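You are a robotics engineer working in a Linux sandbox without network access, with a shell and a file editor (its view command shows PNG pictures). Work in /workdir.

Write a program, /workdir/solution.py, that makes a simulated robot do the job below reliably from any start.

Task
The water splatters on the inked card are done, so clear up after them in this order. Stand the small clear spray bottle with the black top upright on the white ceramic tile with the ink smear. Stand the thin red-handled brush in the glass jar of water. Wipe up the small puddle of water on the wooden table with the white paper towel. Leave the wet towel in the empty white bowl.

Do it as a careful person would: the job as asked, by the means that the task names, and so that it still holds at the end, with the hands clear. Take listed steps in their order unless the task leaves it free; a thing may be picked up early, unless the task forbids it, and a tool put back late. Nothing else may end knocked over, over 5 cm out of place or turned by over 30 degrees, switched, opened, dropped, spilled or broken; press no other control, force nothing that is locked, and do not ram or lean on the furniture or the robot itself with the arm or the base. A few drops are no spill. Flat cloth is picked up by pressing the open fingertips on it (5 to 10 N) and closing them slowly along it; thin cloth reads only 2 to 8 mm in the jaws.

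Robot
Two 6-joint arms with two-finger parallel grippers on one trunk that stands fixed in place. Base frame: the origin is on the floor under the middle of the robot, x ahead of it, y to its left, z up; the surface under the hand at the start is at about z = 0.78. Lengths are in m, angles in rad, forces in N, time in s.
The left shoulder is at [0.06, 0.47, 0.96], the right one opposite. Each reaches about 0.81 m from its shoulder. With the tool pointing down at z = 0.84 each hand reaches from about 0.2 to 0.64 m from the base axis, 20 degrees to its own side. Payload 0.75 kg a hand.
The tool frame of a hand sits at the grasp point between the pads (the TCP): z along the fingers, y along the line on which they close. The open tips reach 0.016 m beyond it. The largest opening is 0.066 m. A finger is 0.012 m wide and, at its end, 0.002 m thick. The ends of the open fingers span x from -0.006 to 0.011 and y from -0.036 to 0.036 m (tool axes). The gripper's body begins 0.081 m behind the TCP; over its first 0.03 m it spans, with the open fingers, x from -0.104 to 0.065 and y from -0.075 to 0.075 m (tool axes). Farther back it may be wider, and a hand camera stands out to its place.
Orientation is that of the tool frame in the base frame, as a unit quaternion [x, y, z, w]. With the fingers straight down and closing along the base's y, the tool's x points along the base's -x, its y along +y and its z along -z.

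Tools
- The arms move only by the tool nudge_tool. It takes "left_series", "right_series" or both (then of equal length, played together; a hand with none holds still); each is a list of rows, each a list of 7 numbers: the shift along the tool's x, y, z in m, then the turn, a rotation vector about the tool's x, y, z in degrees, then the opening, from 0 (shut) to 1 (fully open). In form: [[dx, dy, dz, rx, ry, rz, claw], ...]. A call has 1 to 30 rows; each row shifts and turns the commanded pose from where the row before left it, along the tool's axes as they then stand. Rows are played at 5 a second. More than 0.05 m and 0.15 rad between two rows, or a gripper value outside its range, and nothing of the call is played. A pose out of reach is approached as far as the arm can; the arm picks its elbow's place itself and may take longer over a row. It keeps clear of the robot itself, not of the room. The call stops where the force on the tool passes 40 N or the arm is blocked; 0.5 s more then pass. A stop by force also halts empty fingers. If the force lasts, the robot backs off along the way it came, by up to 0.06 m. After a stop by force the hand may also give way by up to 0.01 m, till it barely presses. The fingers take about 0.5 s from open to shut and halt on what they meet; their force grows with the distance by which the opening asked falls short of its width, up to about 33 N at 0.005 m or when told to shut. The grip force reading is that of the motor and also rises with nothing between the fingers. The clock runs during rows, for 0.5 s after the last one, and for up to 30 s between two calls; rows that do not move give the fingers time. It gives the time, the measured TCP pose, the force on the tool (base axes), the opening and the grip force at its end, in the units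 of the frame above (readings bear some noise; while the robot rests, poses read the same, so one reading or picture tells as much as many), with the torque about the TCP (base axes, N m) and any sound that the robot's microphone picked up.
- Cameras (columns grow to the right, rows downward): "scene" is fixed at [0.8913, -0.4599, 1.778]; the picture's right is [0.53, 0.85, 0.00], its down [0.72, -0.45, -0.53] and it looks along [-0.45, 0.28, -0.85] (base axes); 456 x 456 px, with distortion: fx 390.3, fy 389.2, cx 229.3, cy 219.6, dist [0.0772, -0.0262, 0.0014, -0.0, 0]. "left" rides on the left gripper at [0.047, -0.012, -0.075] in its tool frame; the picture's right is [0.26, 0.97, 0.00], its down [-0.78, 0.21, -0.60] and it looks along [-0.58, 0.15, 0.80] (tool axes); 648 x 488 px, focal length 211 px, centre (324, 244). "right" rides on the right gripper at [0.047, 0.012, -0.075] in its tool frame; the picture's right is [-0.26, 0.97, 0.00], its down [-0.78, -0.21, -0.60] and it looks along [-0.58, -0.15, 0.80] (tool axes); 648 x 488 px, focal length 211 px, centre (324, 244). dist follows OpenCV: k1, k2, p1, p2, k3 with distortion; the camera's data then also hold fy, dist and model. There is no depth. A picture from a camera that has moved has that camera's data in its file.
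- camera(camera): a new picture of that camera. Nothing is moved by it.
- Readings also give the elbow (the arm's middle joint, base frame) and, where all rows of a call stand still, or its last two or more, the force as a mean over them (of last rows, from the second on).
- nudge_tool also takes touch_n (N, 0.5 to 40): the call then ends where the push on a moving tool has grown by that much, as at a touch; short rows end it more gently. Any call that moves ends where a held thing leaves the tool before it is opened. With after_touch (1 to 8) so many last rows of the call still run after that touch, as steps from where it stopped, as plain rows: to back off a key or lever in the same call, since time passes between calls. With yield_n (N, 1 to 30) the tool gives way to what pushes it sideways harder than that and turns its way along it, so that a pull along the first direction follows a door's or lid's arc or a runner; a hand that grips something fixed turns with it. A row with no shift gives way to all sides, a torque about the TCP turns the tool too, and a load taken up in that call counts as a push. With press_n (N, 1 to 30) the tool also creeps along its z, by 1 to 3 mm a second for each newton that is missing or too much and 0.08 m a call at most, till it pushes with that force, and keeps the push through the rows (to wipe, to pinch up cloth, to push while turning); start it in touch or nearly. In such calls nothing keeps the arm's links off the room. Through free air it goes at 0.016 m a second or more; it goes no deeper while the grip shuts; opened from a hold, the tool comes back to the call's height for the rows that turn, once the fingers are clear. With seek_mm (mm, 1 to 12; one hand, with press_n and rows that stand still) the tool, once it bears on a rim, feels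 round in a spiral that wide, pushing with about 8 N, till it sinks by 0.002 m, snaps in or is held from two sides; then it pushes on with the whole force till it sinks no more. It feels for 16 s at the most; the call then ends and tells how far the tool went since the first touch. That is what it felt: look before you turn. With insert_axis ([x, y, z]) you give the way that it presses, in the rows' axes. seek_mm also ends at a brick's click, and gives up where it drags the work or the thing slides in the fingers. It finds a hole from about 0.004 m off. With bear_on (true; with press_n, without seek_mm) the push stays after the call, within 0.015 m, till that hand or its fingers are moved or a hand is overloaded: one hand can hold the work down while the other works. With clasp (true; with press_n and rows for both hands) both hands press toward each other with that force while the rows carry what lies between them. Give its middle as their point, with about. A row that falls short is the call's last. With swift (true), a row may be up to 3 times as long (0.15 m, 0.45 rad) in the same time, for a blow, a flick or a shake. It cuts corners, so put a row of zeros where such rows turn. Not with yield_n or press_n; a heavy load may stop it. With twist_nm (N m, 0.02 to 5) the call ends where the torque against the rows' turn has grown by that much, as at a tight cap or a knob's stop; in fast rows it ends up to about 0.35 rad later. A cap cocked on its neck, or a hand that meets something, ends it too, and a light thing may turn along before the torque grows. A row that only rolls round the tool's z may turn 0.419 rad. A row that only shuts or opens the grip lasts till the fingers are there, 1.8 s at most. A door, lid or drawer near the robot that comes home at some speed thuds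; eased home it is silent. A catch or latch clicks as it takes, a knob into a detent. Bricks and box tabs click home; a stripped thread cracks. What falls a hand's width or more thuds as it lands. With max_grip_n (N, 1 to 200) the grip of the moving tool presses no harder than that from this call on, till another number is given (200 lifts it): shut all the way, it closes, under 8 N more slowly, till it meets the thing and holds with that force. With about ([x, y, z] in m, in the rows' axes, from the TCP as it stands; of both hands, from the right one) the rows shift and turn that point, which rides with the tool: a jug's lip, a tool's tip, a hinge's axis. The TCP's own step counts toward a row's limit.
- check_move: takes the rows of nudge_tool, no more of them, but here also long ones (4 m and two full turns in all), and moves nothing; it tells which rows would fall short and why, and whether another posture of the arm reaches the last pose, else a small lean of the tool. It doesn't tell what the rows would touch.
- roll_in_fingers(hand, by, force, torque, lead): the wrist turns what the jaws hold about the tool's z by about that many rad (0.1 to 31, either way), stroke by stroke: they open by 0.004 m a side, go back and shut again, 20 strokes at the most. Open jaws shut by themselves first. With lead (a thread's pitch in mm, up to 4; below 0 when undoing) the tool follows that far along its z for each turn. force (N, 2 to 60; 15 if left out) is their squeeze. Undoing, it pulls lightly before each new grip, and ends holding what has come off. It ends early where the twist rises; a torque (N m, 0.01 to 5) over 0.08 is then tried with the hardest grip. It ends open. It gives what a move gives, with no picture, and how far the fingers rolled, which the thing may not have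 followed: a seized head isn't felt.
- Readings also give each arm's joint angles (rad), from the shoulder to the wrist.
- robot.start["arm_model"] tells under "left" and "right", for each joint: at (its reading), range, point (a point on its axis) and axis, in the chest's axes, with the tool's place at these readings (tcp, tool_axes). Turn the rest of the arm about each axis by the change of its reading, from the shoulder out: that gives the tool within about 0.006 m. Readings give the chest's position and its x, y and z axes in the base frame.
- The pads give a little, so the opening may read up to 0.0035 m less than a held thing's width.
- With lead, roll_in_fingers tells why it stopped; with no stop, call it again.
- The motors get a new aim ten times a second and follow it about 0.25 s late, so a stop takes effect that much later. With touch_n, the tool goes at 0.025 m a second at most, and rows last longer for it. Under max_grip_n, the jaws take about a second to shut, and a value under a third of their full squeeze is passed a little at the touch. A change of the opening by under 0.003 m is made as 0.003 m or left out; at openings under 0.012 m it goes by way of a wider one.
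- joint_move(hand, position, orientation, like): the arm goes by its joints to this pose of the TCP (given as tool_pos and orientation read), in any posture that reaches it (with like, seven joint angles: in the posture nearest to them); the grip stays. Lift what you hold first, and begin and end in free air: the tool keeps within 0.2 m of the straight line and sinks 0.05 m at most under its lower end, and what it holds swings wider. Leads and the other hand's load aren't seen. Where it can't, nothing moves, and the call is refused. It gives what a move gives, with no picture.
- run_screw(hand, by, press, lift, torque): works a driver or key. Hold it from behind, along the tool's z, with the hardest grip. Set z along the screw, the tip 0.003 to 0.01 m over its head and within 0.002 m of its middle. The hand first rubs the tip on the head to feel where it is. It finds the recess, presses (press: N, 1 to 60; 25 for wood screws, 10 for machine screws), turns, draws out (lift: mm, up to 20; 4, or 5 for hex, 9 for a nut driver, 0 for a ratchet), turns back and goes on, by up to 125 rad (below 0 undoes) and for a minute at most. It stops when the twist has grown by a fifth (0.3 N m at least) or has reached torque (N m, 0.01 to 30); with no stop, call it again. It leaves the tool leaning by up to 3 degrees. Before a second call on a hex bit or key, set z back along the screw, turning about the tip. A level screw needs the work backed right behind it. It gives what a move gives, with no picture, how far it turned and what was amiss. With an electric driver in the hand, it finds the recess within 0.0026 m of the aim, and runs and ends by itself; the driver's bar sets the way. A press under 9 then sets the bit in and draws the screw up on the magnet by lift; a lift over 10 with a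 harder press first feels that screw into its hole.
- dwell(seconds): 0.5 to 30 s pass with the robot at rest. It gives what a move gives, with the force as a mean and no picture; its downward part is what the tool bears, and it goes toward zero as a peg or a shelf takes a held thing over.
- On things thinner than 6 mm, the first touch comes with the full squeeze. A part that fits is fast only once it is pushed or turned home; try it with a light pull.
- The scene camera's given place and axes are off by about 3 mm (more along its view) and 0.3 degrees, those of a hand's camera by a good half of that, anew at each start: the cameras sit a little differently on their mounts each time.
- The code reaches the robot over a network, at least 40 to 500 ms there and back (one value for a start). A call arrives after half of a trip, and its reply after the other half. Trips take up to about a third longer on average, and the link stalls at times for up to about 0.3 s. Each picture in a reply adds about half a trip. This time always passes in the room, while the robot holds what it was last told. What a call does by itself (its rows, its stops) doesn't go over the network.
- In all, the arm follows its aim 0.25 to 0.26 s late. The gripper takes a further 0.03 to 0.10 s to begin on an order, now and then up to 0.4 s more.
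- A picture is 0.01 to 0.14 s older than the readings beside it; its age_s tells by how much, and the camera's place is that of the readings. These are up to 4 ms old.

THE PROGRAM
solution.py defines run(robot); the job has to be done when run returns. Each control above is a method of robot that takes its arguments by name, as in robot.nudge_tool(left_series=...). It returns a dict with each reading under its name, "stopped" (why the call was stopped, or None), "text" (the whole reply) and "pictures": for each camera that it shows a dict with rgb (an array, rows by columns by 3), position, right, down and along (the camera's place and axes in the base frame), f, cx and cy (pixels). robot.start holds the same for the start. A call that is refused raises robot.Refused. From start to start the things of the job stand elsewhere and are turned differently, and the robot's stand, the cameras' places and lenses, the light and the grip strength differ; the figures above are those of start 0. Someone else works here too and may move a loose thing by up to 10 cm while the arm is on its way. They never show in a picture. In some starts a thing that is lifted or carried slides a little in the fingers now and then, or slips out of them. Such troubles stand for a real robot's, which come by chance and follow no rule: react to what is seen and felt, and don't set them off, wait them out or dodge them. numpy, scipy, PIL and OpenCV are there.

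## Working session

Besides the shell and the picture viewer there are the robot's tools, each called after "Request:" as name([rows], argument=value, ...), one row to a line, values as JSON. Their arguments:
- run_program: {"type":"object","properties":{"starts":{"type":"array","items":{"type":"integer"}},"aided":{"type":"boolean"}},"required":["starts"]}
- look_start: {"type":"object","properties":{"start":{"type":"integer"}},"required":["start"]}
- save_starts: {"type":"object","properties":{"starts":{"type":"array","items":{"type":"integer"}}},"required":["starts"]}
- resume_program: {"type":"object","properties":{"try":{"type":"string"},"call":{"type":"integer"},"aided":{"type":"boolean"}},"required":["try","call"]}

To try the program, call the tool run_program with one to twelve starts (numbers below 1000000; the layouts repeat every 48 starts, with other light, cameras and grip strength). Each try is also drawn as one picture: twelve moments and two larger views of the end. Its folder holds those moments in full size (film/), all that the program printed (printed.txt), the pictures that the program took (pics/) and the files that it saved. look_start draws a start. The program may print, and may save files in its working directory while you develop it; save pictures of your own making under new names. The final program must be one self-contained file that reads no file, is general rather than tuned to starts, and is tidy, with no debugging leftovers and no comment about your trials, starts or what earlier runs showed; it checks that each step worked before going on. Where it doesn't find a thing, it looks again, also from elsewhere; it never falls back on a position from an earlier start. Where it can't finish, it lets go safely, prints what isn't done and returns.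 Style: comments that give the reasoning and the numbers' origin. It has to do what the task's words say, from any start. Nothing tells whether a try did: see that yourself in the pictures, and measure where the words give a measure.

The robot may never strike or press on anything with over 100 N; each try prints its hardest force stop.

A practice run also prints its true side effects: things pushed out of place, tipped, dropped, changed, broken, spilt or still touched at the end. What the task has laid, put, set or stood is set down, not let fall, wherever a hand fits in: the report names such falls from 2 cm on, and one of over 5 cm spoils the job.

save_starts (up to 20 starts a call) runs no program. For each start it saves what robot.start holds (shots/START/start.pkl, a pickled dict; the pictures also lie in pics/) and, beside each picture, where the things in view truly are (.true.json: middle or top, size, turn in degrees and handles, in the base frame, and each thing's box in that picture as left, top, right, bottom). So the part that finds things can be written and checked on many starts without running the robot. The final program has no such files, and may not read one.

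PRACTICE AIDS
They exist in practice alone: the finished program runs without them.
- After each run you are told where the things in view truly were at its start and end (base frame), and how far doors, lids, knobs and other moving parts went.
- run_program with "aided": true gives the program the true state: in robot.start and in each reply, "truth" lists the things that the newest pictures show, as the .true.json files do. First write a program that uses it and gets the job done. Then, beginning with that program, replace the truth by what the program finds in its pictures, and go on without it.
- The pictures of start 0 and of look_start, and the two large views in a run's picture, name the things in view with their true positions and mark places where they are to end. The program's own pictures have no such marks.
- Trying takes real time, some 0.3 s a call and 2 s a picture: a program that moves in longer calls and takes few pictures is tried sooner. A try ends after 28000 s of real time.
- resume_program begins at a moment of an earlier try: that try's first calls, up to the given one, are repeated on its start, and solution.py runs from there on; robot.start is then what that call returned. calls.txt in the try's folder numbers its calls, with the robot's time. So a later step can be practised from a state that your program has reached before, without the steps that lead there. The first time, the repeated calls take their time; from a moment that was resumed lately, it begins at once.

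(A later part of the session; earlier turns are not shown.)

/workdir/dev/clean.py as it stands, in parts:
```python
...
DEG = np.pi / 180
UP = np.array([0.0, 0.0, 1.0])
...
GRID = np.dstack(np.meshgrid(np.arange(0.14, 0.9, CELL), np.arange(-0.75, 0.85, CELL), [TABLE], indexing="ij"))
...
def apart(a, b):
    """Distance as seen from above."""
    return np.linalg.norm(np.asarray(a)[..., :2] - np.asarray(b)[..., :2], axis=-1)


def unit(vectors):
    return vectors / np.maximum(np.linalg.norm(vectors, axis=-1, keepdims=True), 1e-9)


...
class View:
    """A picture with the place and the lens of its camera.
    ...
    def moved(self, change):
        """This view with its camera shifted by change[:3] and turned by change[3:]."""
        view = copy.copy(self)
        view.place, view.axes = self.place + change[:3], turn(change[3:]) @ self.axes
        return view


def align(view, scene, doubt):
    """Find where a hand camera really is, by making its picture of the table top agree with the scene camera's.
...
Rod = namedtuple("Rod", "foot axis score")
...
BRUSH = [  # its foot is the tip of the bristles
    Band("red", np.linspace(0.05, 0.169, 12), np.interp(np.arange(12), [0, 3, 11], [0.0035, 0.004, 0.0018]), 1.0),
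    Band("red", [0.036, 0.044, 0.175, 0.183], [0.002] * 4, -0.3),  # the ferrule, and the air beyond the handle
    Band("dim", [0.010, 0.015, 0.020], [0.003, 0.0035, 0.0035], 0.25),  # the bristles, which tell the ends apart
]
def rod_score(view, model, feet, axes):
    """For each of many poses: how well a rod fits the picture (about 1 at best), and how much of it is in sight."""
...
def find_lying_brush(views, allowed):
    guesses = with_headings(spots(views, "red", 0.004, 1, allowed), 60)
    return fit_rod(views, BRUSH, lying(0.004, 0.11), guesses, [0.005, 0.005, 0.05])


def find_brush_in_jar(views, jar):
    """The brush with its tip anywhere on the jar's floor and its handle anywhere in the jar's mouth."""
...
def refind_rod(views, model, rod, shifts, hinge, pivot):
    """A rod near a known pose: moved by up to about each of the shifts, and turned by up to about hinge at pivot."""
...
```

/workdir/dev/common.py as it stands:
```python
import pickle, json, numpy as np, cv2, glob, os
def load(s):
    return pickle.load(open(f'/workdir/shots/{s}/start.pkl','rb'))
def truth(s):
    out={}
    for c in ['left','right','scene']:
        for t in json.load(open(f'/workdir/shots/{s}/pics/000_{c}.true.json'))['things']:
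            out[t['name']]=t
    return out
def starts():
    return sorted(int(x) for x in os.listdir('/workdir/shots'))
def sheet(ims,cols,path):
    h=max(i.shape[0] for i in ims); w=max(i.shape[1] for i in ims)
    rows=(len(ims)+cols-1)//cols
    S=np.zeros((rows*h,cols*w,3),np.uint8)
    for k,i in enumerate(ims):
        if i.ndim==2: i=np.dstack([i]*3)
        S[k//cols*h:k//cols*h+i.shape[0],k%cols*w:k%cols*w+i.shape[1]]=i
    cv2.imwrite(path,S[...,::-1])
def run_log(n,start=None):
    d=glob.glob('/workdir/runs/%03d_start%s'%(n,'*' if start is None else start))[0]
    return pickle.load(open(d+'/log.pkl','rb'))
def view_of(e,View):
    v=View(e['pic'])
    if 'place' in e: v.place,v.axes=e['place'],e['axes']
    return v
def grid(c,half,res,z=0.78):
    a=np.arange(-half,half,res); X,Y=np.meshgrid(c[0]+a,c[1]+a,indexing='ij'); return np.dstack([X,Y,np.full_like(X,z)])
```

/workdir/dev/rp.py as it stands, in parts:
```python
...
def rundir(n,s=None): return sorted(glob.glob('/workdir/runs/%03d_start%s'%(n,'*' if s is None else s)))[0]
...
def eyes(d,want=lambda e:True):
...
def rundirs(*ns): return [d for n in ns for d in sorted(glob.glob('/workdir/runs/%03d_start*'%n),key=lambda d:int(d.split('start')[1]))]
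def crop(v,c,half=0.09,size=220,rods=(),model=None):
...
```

```bash
cd /workdir/dev; for d in ../runs/01[3-9]_* ../runs/021*; do echo $d $(grep -E "INHAND brush" $d/printed.txt | sed 's/INHAND brush//' | tr -s ' ' | tr '\n' '|' | cut -c1-200); done; ls ../runs/*/eyes.pkl | wc -l; cat ../runs/020_start130/pics/085_right.json
```

```text
../runs/013_start0 [22. 1. 40.] belief [33. 1. 36.] tilt 15| [24. 2. 41.] belief [33. 1. 36.] tilt 15| [26. 1. 41.] belief [33. 1. 36.] tilt 14|
../runs/013_start3 [25. 5. 24.] belief [26. -1. 22.] tilt 15| [25. 6. 23.] belief [26. -1. 22.] tilt 15| [26. 7. 22.] belief [26. -1. 22.] tilt 15|
../runs/013_start4 [28. 8. 20.] belief [25. 1. 26.] tilt 15| [31. 7. 19.] belief [25. 1. 26.] tilt 15| [30. 8. 19.] belief [25. 1. 26.] tilt 15|
../runs/013_start6 [33. 3. 24.] belief [26. 1. 22.] tilt 15| [33. 3. 23.] belief [26. 1. 22.] tilt 15| [32. 3. 24.] belief [26. 1. 22.] tilt 15|
../runs/014_start10 [25. 4. 20.] belief [26. 1. 22.] tilt 16| [26. 4. 20.] belief [26. 1. 22.] tilt 15| [27. 4. 20.] belief [26. 1. 22.] tilt 15|
../runs/014_start11 [30. 0. 12.] belief [26. 1. 14.] tilt 15| [30. 2. 10.] belief [26. 1. 14.] tilt 15| [31. 3. 12.] belief [26. 1. 14.] tilt 15|
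../runs/014_start12 [25. 2. 25.] belief [25. 0. 26.] tilt 15| [24. 1. 25.] belief [25. 0. 26.] tilt 15| [25. 1. 25.] belief [25. 0. 26.] tilt 15|
../runs/014_start13 [40. 2. 33.] belief [36. 1. 31.] tilt 15| [40. 3. 33.] belief [36. 1. 31.] tilt 14| [42. 3. 34.] belief [36. 1. 31.] tilt 16|
../runs/014_start14 [17. -4. 28.] belief [25. -0. 26.] tilt 15| [18. -6. 28.] belief [25. -0. 26.] tilt 15| [20. -5. 27.] belief [25. -0. 26.] tilt 15|
../runs/014_start15 [26. 5. 26.] belief [25. -0. 26.] tilt 15| [25. 6. 26.] belief [25. -0. 26.] tilt 15| [25. 5. 26.] belief [25. -0. 26.] tilt 15|
../runs/014_start16 [26. 3. 18.] belief [26. 1. 14.] tilt 15| [27. 4. 17.] belief [26. 1. 14.] tilt 15| [27. 4. 17.] belief [26. 1. 14.] tilt 15|
../runs/014_start21 [33. 2. 6.] belief [26. -0. 14.] tilt 15| [33. 3. 4.] belief [26. -0. 14.] tilt 15| [33. 2. 4.] belief [26. -0. 14.] tilt 15|
../runs/014_start23 [45. 3. 26.] belief [36. -1. 31.] tilt 15| [46. 2. 26.] belief [36. -1. 31.] tilt 15| [45. 3. 26.] belief [36. -1. 31.] tilt 15|
../runs/014_start7 [26. 9. 20.] belief [26. -1. 18.] tilt 16| [28. 10. 20.] belief [26. -1. 18.] tilt 15| [29. 10. 19.] belief [26. -1. 18.] tilt 15|
../runs/014_start8 [32. 5. 19.] belief [26. 0. 22.] tilt 15| [32. 6. 17.] belief [26. 0. 22.] tilt 15| [32. 5. 17.] belief [26. 0. 22.] tilt 15|
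../runs/014_start9 [23. 8. 27.] belief [25. 0. 26.] tilt 15| [23. 7. 26.] belief [25. 0. 26.] tilt 15| [25. 7. 26.] belief [25. 0. 26.] tilt 14|
../runs/015_start11 [32. 1. 13.] belief [26. 1. 15.] tilt 16| [33. 2. 12.] belief [26. 1. 15.] tilt 15| [33. 5. 13.] belief [26. 1. 15.] tilt 15|
../runs/015_start17 [29. 1. 24.] belief [24. 0. 26.] tilt 15| [28. 1. 22.] belief [24. 0. 26.] tilt 15| [28. 1. 22.] belief [24. 0. 26.] tilt 15|
../runs/015_start18 [ 24. -10. 25.] belief [22. -0. 22.] tilt 13| [ 24. -10. 24.] belief [31. -0. 35.] tilt 5| [ 24. -10. 24.] belief [31. -0. 35.] tilt 15|
../runs/015_start19 [23. -5. 26.] belief [27. 0. 23.] tilt 15| [26. -5. 26.] belief [27. 0. 23.] tilt 15| [27. -6. 26.] belief [27. 0. 23.] tilt 15|
../runs/015_start20 [25. -3. 22.] belief [25. 0. 20.] tilt 15| [26. -4. 22.] belief [25. 0. 20.] tilt 15| [25. -2. 22.] belief [25. 0. 20.] tilt 15|
../runs/015_start21 [36. 5. 12.] belief [27. -2. 23.] tilt 15| [35. 6. 10.] belief [27. -2. 23.] tilt 15| [36. 6. 10.] belief [27. -2. 23.] tilt 16|
../runs/015_start22 [26. 5. 21.] belief [26. 0. 23.] tilt 15| [26. 5. 20.] belief [26. 0. 23.] tilt 14| [28. 4. 21.] belief [26. 0. 23.] tilt 15|
../runs/015_start24 [24. -5. 28.] belief [27. 1. 22.] tilt 15| [23. -6. 27.] belief [27. 1. 22.] tilt 15| [24. -5. 28.] belief [27. 1. 22.] tilt 15|
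../runs/016_start11 [33. -1. 11.] belief [29. -1. 16.] tilt 16| [34. 1. 12.] belief [29. -1. 16.] tilt 15| [35. 2. 12.] belief [29. -1. 16.] tilt 15|
../runs/016_start29 [35. 0. 24.] belief [31. -1. 26.] tilt 16| [34. -1. 23.] belief [31. -1. 26.] tilt 15| [34. -1. 23.] belief [31. -1. 26.] tilt 15|
../runs/016_start30 [32. -1. 16.] belief [27. -1. 21.] tilt 15| [32. -1. 15.] belief [27. -1. 21.] tilt 15| [31. -1. 15.] belief [27. -1. 21.] tilt 15|
../runs/016_start31 [26. 3. 24.] belief [27. -1. 24.] tilt 15| [28. 5. 23.] belief [27. -1. 24.] tilt 15| [27. 5. 23.] belief [31. -1. 26.] tilt 15|
../runs/016_start32 [32. -6. 15.] belief [28. -1. 18.] tilt 15| [34. -6. 15.] belief [28. -1. 18.] tilt 15| [33. -7. 15.] belief [28. -1. 18.] tilt 15|
../runs/016_start33 [27. 3. 19.] belief [25. -0. 23.] tilt 15| [27. 2. 19.] belief [25. -0. 23.] tilt 15| [28. 3. 20.] belief [26. -0. 24.] tilt 15|
../runs/016_start34 [30. 5. 13.] belief [30. -0. 14.] tilt 15| [29. 6. 12.] belief [30. -0. 14.] tilt 14| [30. 6. 12.] belief [30. -0. 14.] tilt 15|
../runs/016_start37 [34. -4. 38.] belief [38. 1. 32.] tilt 16| [35. -5. 37.] belief [38. 1. 32.] tilt 15| [36. -3. 38.] belief [38. 1. 32.] tilt 15|
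../runs/016_start39 [28. -3. 15.] belief [29. -1. 14.] tilt 15| [31. -1. 14.] belief [29. -1. 14.] tilt 15| [30. -1. 14.] belief [29. -1. 14.] tilt 15|
../runs/016_start40 [30. 0. 20.] belief [29. 1. 19.] tilt 16| [31. -0. 20.] belief [29. 1. 19.] tilt 15| [32. 1. 19.] belief [29. 1. 19.] tilt 15|
../runs/016_start41 [31. 6. 21.] belief [24. 1. 21.] tilt 15| [30. 7. 21.] belief [25. 1. 21.] tilt 15| [32. 7. 20.] belief [26. 1. 21.] tilt 15|
../runs/016_start44 [34. 4. 13.] belief [26. 1. 21.] tilt 15| [32. 5. 12.] belief [33. 1. 22.] tilt 15| [33. 4. 12.] belief [33. 1. 22.] tilt 15|
../runs/017_start25 [30. 2. 20.] belief [26. -1. 17.] tilt 15| [30. 3. 18.] belief [26. -1. 17.] tilt 15| [29. 2. 18.] belief [26. -1. 17.] tilt 15|
../runs/017_start26
../runs/017_start27 [27. 9. 23.] belief [24. -1. 20.] tilt 15| [29. 8. 23.] belief [24. -1. 20.] tilt 15| [29. 8. 22.] belief [24. -1. 20.] tilt 15|
../runs/017_start28 [22. 3. 23.] belief [20. -1. 20.] tilt 15| [21. 2. 22.] belief [20. -1. 20.] tilt 15| [20. 1. 23.] belief [22. -1. 21.] tilt 15|
../runs/017_start35
../runs/018_start26
../runs/018_start35
../runs/018_start36
../runs/018_start38
../runs/018_start42
../runs/018_start43
../runs/019_start26 [32. 3. 14.] belief [25. 0. 16.] tilt 15| [33. 3. 14.] belief [25. 0. 16.] tilt 15| [32. 5. 13.] belief [25. 0. 16.] tilt 14|
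../runs/019_start35 [25. 5. 18.] belief [23. -0. 20.] tilt 15| [27. 3. 17.] belief [23. -0. 20.] tilt 15| [27. 3. 17.] belief [23. -0. 20.] tilt 15|
../runs/019_start45 [29. 1. 18.] belief [24. -1. 26.] tilt 15| [31. 0. 17.] belief [24. -1. 26.] tilt 15| [31. 1. 17.] belief [24. -1. 26.] tilt 15|
../runs/019_start46 [20. -6. 25.] belief [20. 1. 26.] tilt 7| [23. -6. 25.] belief [20. 1. 26.] tilt 15| [23. -5. 26.] belief [21. 1. 27.] tilt 14|
../runs/019_start47 [24. 1. 21.] belief [26. -1. 22.] tilt 15| [26. 2. 20.] belief [26. -1. 22.] tilt 15| [26. 3. 19.] belief [26. -1. 22.] tilt 15|
../runs/021_start130 [29. 3. 10.] belief [37. 0. 8.] tilt 24| [28. 3. 9.] belief [37. 0. 6.] tilt 18| [7. 4. 8.] belief [37. 0. 6.] tilt 14|
49
{"position": [0.4026, -0.3862, 0.9906], "right": [-0.9256, 0.23, 0.3005], "down": [0.2108, -0.3461, 0.9143], "along": [0.3142, 0.9096, 0.2718], "f": 211.0, "cx": 324.0, "cy": 244.0, "age_s": 0.111}
```

```bash
cd /workdir/dev; cat > s1.py <<'E'
from rp import *
import clean
ims=[]
for d in rundirs(13,14,15,16,17,19,21):
    es=list(eyes(d,lambda e:e['kind']=='eyes' and e['load'] and e['load'][0]=='brush'))
    if not es: continue
    e=es[0]; _,rod,(tcp,A)=e['load']; held=Rod(*rod)
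    t=e['true']['round brush']; y,ti=t['yaw']*DEG,t['tilt']*DEG
    ax=np.r_[-np.cos(ti)*np.cos(y),-np.cos(ti)*np.sin(y),np.sin(ti)]
    out=[]
    shifts = np.array([held.axis * 0.022, [0, 0.004, 0], np.cross(held.axis, [0, 0.005, 0])])
    ex=Rod(tcp+A@held.foot,A@held.axis,1)
    for vs in [e['views']]+[[v] for v in e['views']]:
        f=clean.refind_rod(vs,BRUSH,ex,shifts@A.T,A[:,1]*24*DEG,tcp)
        out.append('%4.0f %3.0f %.2f'%(np.arcsin(np.cross(held.axis,f.axis@A)[1])/DEG,1e3*((f.foot - tcp) @ f.axis - held.foot @ held.axis),f.score))
    side=[abs(unit(tcp-v.place)@A[:,1]) for v in e['views']]
    sight=[clean.rod_score(v,BRUSH,ex.foot[None],ex.axis[None])[1][0] for v in e['views']]
    print(d[-12:],'true %4.0f |'%(np.arcsin(np.cross(held.axis,ax@A)[1])/DEG),' | '.join(out),np.round(side,2),np.round(sight,1))
    if any(k in d for k in('021_','015_start18','019_start46','016_start44')):
        f=clean.refind_rod(e['views'],BRUSH,ex,shifts@A.T,A[:,1]*24*DEG,tcp)
        ims+=[crop(v,ex.foot+0.086*ex.axis,0.12,380,(ex,f),BRUSH) for v in e['views']]
sheet(ims,3,'a.png')
E
python s1.py
```

```text
s/013_start0 true   -2 |    1  -3 0.75 |    1  -6 0.99 |    1  -3 1.24 |   -0 -22 0.74 [0.13 0.95 0.46] [0.6 0.9 0.8]
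s/013_start3 true   -3 |   -2  -3 0.78 |   -6  -9 0.98 |   -2  -1 0.72 |   -2   0 0.83 [0.14 0.76 0.35] [0.6 0.8 0.7]
s/013_start4 true   -5 |   -4   1 0.98 |    1   3 0.95 |   -5  -1 1.23 |   -6  16 0.01 [0.16 1.   0.88] [0.7 0.9 0.2]
s/013_start6 true   -4 |   -2  -9 1.00 |   -7 -16 0.94 |   -2 -11 1.12 |   -3 -17 1.13 [0.15 0.99 0.66] [0.6 0.8 0.8]
s/014_start7 true   -1 |    1  -1 0.99 |    1  -7 0.98 |    0   2 0.74 |    0   6 1.01 [0.16 0.35 0.77] [0.6 0.4 0.8]
s/014_start8 true   -1 |    0  -2 0.89 |  -11 -21 0.89 |    0  -3 0.82 |    0  -8 1.08 [0.13 0.96 0.88] [0.6 0.8 0.8]
s/014_start9 true   -1 |   -0   2 0.75 |   -4  -4 1.01 |   -1  -1 0.86 |    4  14 0.63 [0.16 0.89 0.24] [0.6 0.8 0.5]
/014_start10 true   -2 |    0  -0 0.88 |   -5   1 1.02 |   -0  -0 1.15 |   -1   5 1.10 [0.17 0.97 0.72] [0.7 0.8 0.8]
/014_start11 true   -1 |   -1  -0 0.85 |   -8 -10 0.69 |    6  -7 0.62 |   -1  -3 1.00 [0.14 0.21 0.69] [0.4 0.3 0.8]
/014_start12 true   -2 |   -0   0 0.87 |  -12 -23 1.06 |   -0  -0 1.03 |   -0  -5 0.76 [0.14 1.   0.59] [0.6 0.9 0.7]
/014_start13 true  -29 |    1  -6 0.87 |    2 -12 0.99 |    0  -8 1.10 |   -0 -10 0.91 [0.14 0.97 0.32] [0.7 0.9 0.6]
/014_start14 true   -9 |    0   4 0.81 |   -9 -14 1.00 |    0   2 1.04 |   -0   2 0.57 [0.14 1.   0.75] [0.6 0.9 0.9]
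/014_start15 true   -1 |   -0  -2 0.93 |   -3  -4 1.00 |   -0  -3 0.96 |    6  -6 0.82 [0.15 1.   0.22] [0.7 0.9 0.5]
/014_start16 true   -1 |    0 -10 0.83 |   -2  -8 0.89 |    0  -2 0.81 |    0   0 0.63 [0.16 0.78 0.73] [0.6 0.8 0.5]
/014_start21 true  -29 |    0  -3 0.99 |   -3 -19 0.90 |    0  -5 1.08 |   -1  -2 1.05 [0.17 0.94 0.74] [0.7 0.8 0.8]
/014_start23 true   -1 |    0 -12 0.79 |    1  -6 1.00 |    0 -15 1.13 |    2 -13 0.92 [0.13 0.96 0.09] [0.7 0.9 0.8]
/015_start11 true   -1 |   -1  -1 0.89 |   -0  -7 0.71 |    4  -6 0.67 |    0  -3 1.01 [0.14 0.21 0.69] [0.4 0.3 0.8]
/015_start17 true   -0 |    2  -3 0.78 |  -13 -20 1.05 |    1  -2 1.19 |    1  -2 0.71 [0.16 1.   0.76] [0.6 0.9 0.9]
/015_start18 true   -3 |   -4  -7 0.69 |   -7 -14 0.99 |   -3  -2 0.65 |  -10 -27 0.00 [0.15 1.   0.47] [0.6 0.8 0. ]
/015_start19 true   -0 |    1  -3 0.58 |   -4 -11 0.97 |    0  -3 0.97 |   -0  15 0.30 [0.14 1.   0.52] [0.6 0.8 0.5]
/015_start20 true   -1 |   -1  -1 0.93 |  -10 -12 1.01 |   -2  -7 1.09 |   -1 -14 0.80 [0.15 1.   0.35] [0.7 0.8 0.4]
/015_start21 true   -0 |    1  -3 1.03 |    0  -6 0.91 |    2  -5 1.12 |    0  -3 1.04 [0.17 0.99 0.62] [0.7 1.  0.8]
/015_start22 true   -1 |   -0   1 1.05 |   -9 -15 1.06 |   -0  -2 1.13 |   -0 -14 0.78 [0.15 0.98 0.5 ] [0.6 0.8 0.5]
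/015_start24 true   -2 |   -1  -3 0.81 |  -11 -12 1.04 |   -1  -6 1.08 |   18 -10 0.79 [0.15 1.   0.08] [0.6 0.8 0.6]
/016_start11 true  -21 |    1   0 1.03 |    2 -15 0.71 |   -2   0 0.59 |    1   3 1.01 [0.15 0.2  0.69] [0.4 0.3 0.8]
/016_start29 true   -1 |    0  -8 1.00 |   -8 -13 0.92 |    1  -9 1.18 |    0  -6 1.03 [0.16 0.93 0.64] [0.7 0.9 0.9]
/016_start30 true   -3 |    1  -1 0.83 |   -4 -11 0.93 |    1  -2 0.88 |    1  -6 0.81 [0.14 0.88 0.81] [0.7 0.8 0.8]
/016_start31 true    0 |    1  -5 0.97 |   -3 -10 0.98 |    1 -10 1.14 |    5 -19 0.91 [0.15 0.85 0.2 ] [0.6 0.8 0.5]
/016_start32 true   -1 |    4  -2 0.42 |   -1 -15 0.99 |    2  -3 0.75 |    1  -7 0.57 [0.14 0.75 0.8 ] [0.6 0.8 0.8]
/016_start33 true    0 |    1  -2 0.75 |   -1  -5 0.97 |    0  -2 0.81 |   -0  -0 0.79 [0.14 0.9  0.72] [0.7 0.8 0.8]
/016_start34 true   -0 |    1 -10 0.75 |   -2 -17 0.95 |   11 -25 0.76 |   -0 -13 0.99 [0.13 0.25 0.41] [0.6 0.3 0.6]
/016_start37 true   -3 |   -1  -5 0.96 |    1 -11 0.99 |   -0   4 0.92 |   -1  -6 1.08 [0.15 1.   0.74] [0.8 0.8 0.7]
/016_start39 true   -2 |   -0   2 0.67 |   -4  -7 0.68 |    7   4 0.53 |    0   8 0.91 [0.14 0.18 0.64] [0.4 0.3 0.8]
/016_start40 true   -1 |   -1  -1 0.94 |   -9 -16 0.89 |   -0  -2 1.04 |   -1  -4 1.00 [0.15 0.82 0.82] [0.6 0.8 0.8]
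/016_start41 true   -1 |   -0  -6 0.81 |  -14 -19 0.88 |   -1  -6 1.05 |   21 -24 1.04 [0.13 0.99 0.01] [0.5 0.8 0.6]
/016_start44 true   -1 |    1  -4 0.74 |   -7 -15 0.89 |    3 -17 0.89 |    2   5 0.50 [0.13 0.38 0.54] [0.5 0.4 0.8]
/017_start25 true  -21 |    1  -5 0.75 |   -6 -19 0.90 |    1  -5 0.74 |    1  -9 0.65 [0.15 0.83 0.75] [0.6 0.8 0.7]
/017_start27 true  -10 |    0  -3 0.62 |   -4 -11 0.97 |   -0  -2 1.16 |    1 -28 0.93 [0.16 1.   0.43] [0.6 0.8 0.6]
/017_start28 true  -21 |    0  -6 0.84 |  -12 -18 1.01 |    1  -9 0.96 |    1 -14 0.65 [0.15 0.92 0.79] [0.6 0.8 0.8]
/019_start26 true   -1 |    1  -3 0.91 |   -0 -17 0.91 |    0  -1 0.49 |    0  -6 1.00 [0.16 0.65 0.83] [0.6 0.4 0.8]
/019_start35 true   -1 |   -0  -3 0.90 |   -6 -13 0.91 |   -0  -6 1.11 |   -1  -1 0.99 [0.15 0.99 0.77] [0.6 0.8 0.7]
/019_start45 true   -1 |   -0  -0 0.69 |   -7 -12 1.05 |   -2  -1 0.65 |   -1  -0 0.57 [0.14 0.76 0.75] [0.6 0.8 0.8]
/019_start46 true  -11 |  -12  -7 1.02 |  -16 -21 1.02 |   -7 -17 0.90 |    8 -25 1.12 [0.13 0.34 0.01] [0.5 0.4 0.6]
/019_start47 true   -1 |    1  -1 1.02 |  -22 -19 1.00 |   12 -21 1.03 |    1   5 0.94 [0.15 0.2  0.57] [0.6 0.4 0.7]
021_start130 true   -1 |   10 -17 0.75 |   -4 -19 0.78 |   11 -26 0.76 |    1  -8 0.43 [0.13 0.22 0.58] [0.5 0.2 0.6]
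```

View /workdir/dev/a.png

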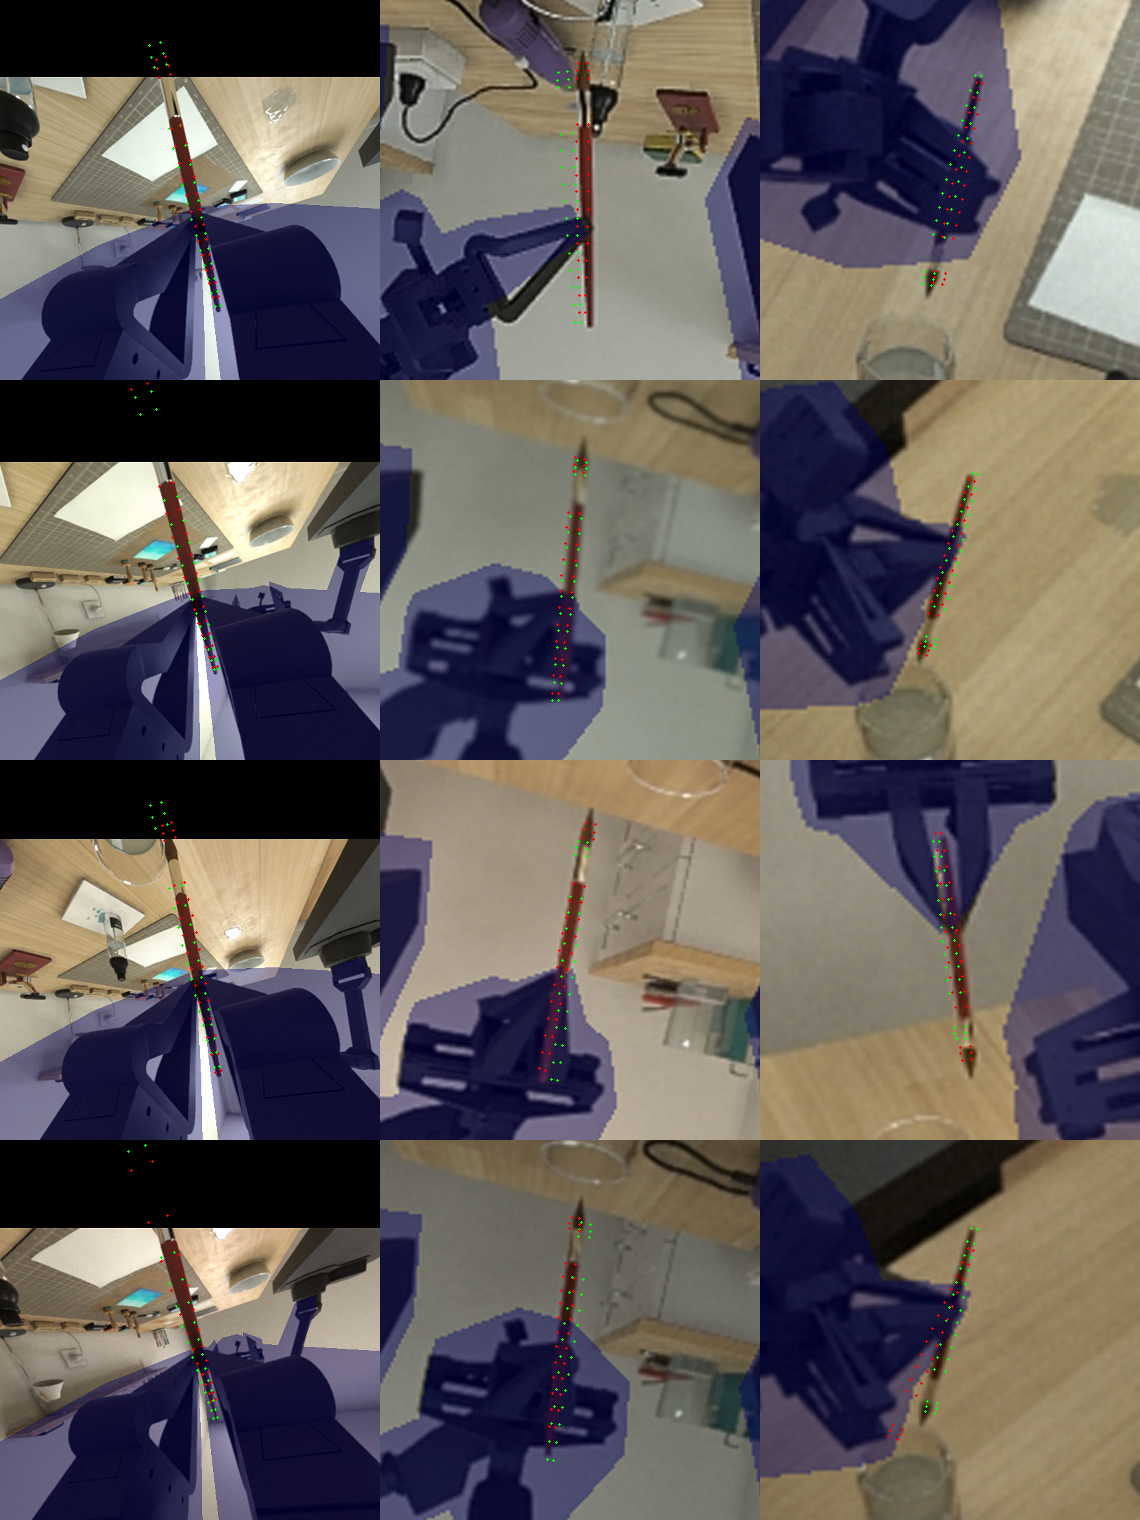

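```bash
cd /workdir/dev; cat > s2.py <<'E'
from rp import *
import clean, json
# true in-jar scores
rows=[]
for d in rundirs(13,14,15,16,17,19,21):
    for e in eyes(d,lambda e:e['kind']=='over' and 'jar' in e['seen'] and e['true'].get('round brush',{}).get('centre',[0,0,0])[2]>0.85 and apart(e['args'][0],e['seen']['jar'])<0.06 and not (e['load'] and e['load'][0]=='brush')):
        vs=e['views']; f=clean.find_brush_in_jar(vs,e['seen']['jar'])
        per=[np.ravel(clean.rod_score(v,BRUSH,f.foot[None],f.axis[None])) for v in vs]
        g=clean.find_brush_in_jar(vs[:1],e['seen']['jar'])
        print(d[-12:],e['idx'],'%.2f'%f.score,np.round(per,2).tolist(),'hand alone %.2f'%g.score,'tilt %.0f'%(np.arccos(f.axis[2])/DEG)); break
# the false case
d='../runs/020_start130/pics/'
def V(n,wood=None):
    p=json.load(open(d+n+'.json')); p['rgb']=cv2.imread(d+n+'.png')[...,::-1].copy(); return View(p,wood)
s0=V('000_scene'); r0=V('000_right')
jar=np.array([0.421,-0.333,0.78]); ims=[]
e0=next(eyes(rundir(21),lambda e:e['kind']=='over' and apart(e['args'][0],jar)<0.06))
for a,b in [(103,104),(106,107),(109,110),(121,122),(124,125),(127,128),(139,140),(142,143),(145,146),(223,224),(226,227),(229,230),(232,233),(235,236),(260,261),(263,264),(266,267),(269,270),(280,281)]:
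    v,s=V('%03d_right'%a,r0.wood),V('%03d_scene'%b,s0.wood)
    v.open=e0['views'][0].open; v.free=v.free*v.open
    ch,_,m=clean.align(v,s,np.diag([0.02]*3+[6*DEG]*3)**2); v=v.moved(ch)
    f=clean.find_brush_in_jar([v,s],jar); l=clean.find_lying_brush([v,s],apart(GRID,jar)<0.3)
    per=[np.ravel(clean.rod_score(w,BRUSH,f.foot[None],f.axis[None])) for w in (v,s)]
    print(a,'m %.2f'%m,'jar %.2f'%f.score,np.round(per,2).tolist(),'lying %.2f'%l.score)
    if a in(103,145,280): ims+=[crop(w,jar+UP*0.08,0.13,380,(f,),BRUSH) for w in (v,s)]
sheet(ims,2,'a.png')
E
python s2.py
```

```text
s/013_start0 84 0.75 [[1.07, 1.0], [0.44, 1.0]] hand alone 1.09 tilt 33
s/013_start3 84 0.88 [[1.08, 1.0], [0.69, 1.0]] hand alone 1.10 tilt 33
s/013_start4 98 0.88 [[1.09, 1.0], [0.66, 1.0]] hand alone 1.21 tilt 35
s/013_start6 87 1.04 [[1.09, 1.0], [0.98, 1.0]] hand alone 1.15 tilt 33
s/014_start7 116 0.76 [[1.04, 1.0], [0.48, 1.0]] hand alone 1.08 tilt 34
s/014_start8 106 0.92 [[1.04, 1.0], [0.79, 1.0]] hand alone 1.17 tilt 34
s/014_start9 113 0.57 [[1.14, 1.0], [0.0, 1.0]] hand alone 1.14 tilt 18
/014_start10 85 0.91 [[1.08, 1.0], [0.73, 1.0]] hand alone 1.12 tilt 33
/014_start12 87 0.80 [[1.09, 1.0], [0.51, 1.0]] hand alone 1.12 tilt 34
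/014_start13 98 0.72 [[0.93, 1.0], [0.51, 1.0]] hand alone 1.19 tilt 33
/014_start14 99 0.81 [[1.09, 1.0], [0.53, 1.0]] hand alone 1.13 tilt 33
/014_start15 84 0.68 [[1.09, 1.0], [0.26, 1.0]] hand alone 1.12 tilt 33
/014_start16 83 0.92 [[1.05, 1.0], [0.79, 1.0]] hand alone 1.19 tilt 34
/014_start21 145 0.83 [[1.09, 1.0], [0.58, 1.0]] hand alone 1.09 tilt 32
/014_start23 83 0.71 [[1.07, 1.0], [0.34, 1.0]] hand alone 1.07 tilt 33
/015_start11 136 0.66 [[1.0, 1.0], [0.31, 1.0]] hand alone 1.05 tilt 33
/015_start17 132 0.87 [[1.1, 1.0], [0.64, 1.0]] hand alone 1.24 tilt 33
/015_start18 91 0.94 [[1.01, 1.0], [0.87, 1.0]] hand alone 1.10 tilt 33
/015_start19 92 0.84 [[1.07, 1.0], [0.61, 1.0]] hand alone 1.11 tilt 34
/015_start20 104 0.71 [[1.03, 1.0], [0.39, 1.0]] hand alone 1.06 tilt 33
/015_start21 87 0.89 [[1.12, 1.0], [0.65, 1.0]] hand alone 1.14 tilt 32
/015_start22 90 0.87 [[1.09, 1.0], [0.65, 1.0]] hand alone 1.22 tilt 34
/015_start24 90 0.69 [[1.05, 1.0], [0.34, 1.0]] hand alone 1.07 tilt 35
/016_start11 104 0.66 [[1.01, 1.0], [0.31, 1.0]] hand alone 1.07 tilt 36
/016_start29 91 0.90 [[1.11, 1.0], [0.69, 1.0]] hand alone 1.14 tilt 32
/016_start30 89 0.78 [[1.04, 1.0], [0.52, 1.0]] hand alone 1.17 tilt 33
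/016_start31 91 0.77 [[0.9, 1.0], [0.63, 1.0]] hand alone 0.97 tilt 39
/016_start32 103 0.73 [[1.04, 1.0], [0.42, 1.0]] hand alone 1.04 tilt 34
/016_start33 86 0.86 [[1.09, 1.0], [0.62, 1.0]] hand alone 1.12 tilt 34
/016_start34 87 0.71 [[1.09, 1.0], [0.33, 1.0]] hand alone 0.98 tilt 34
/016_start37 94 0.84 [[1.06, 1.0], [0.63, 1.0]] hand alone 1.11 tilt 34
/016_start39 94 0.68 [[1.08, 1.0], [0.29, 1.0]] hand alone 1.09 tilt 33
/016_start40 93 0.84 [[1.04, 1.0], [0.63, 1.0]] hand alone 1.07 tilt 33
/016_start41 96 0.70 [[1.05, 1.0], [0.34, 1.0]] hand alone 1.10 tilt 33
/016_start44 88 0.76 [[1.0, 1.0], [0.53, 1.0]] hand alone 0.97 tilt 33
/017_start25 131 0.78 [[1.07, 1.0], [0.49, 1.0]] hand alone 1.11 tilt 33
/017_start27 119 0.85 [[1.06, 1.0], [0.65, 1.0]] hand alone 1.17 tilt 31
/017_start28 130 0.81 [[1.05, 1.0], [0.56, 1.0]] hand alone 1.08 tilt 33
/019_start26 115 0.79 [[1.04, 1.0], [0.54, 1.0]] hand alone 1.03 tilt 34
/019_start35 218 0.83 [[1.09, 1.0], [0.56, 1.0]] hand alone 1.11 tilt 33
/019_start45 121 0.84 [[1.04, 1.0], [0.63, 1.0]] hand alone 1.19 tilt 33
/019_start46 114 0.81 [[1.07, 1.0], [0.56, 1.0]] hand alone 1.10 tilt 33
/019_start47 108 0.91 [[1.06, 1.0], [0.77, 1.0]] hand alone 0.94 tilt 33
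021_start130 87 0.78 [[0.88, 1.0], [0.67, 1.0]] hand alone 0.95 tilt 33
103 m 0.55 jar 0.44 [[0.88, 1.0], [-0.01, 1.0]] lying 0.37
106 m 0.61 jar 0.09 [[0.09, 1.0], [0.1, 1.0]] lying 0.39
109 m 0.83 jar 0.21 [[0.0, 0.0], [0.21, 1.0]] lying 0.48
121 m 0.73 jar 0.08 [[0.09, 1.0], [0.07, 1.0]] lying 0.49
124 m 0.62 jar 0.09 [[0.08, 1.0], [0.1, 1.0]] lying 0.39
127 m 0.64 jar 0.10 [[0.12, 1.0], [0.08, 1.0]] lying 0.50
139 m 0.58 jar 0.48 [[0.95, 1.0], [0.02, 1.0]] lying 0.41
142 m 0.89 jar 0.11 [[0.0, 0.0], [0.11, 1.0]] lying 0.54
145 m 0.91 jar 0.10 [[0.0, 0.0], [0.1, 1.0]] lying 0.50
223 m 0.52 jar 0.30 [[0.6, 1.0], [-0.0, 1.0]] lying 0.41
226 m 0.57 jar 0.10 [[0.09, 1.0], [0.1, 1.0]] lying 0.38
229 m 0.77 jar 0.12 [[0.14, 1.0], [0.09, 1.0]] lying 0.46
232 m 0.60 jar 0.09 [[0.13, 1.0], [0.05, 1.0]] lying 0.49
235 m 0.75 jar 0.10 [[0.0, 0.0], [0.1, 1.0]] lying 0.49
260 m 0.53 jar 0.31 [[0.63, 1.0], [-0.0, 1.0]] lying 0.41
263 m 0.56 jar 0.10 [[0.08, 1.0], [0.11, 1.0]] lying 0.39
266 m 0.76 jar 0.12 [[0.14, 1.0], [0.1, 1.0]] lying 0.47
269 m 0.60 jar 0.09 [[0.14, 1.0], [0.05, 1.0]] lying 0.45
280 m 0.51 jar 0.53 [[1.07, 1.0], [-0.01, 1.0]] lying 0.43
```

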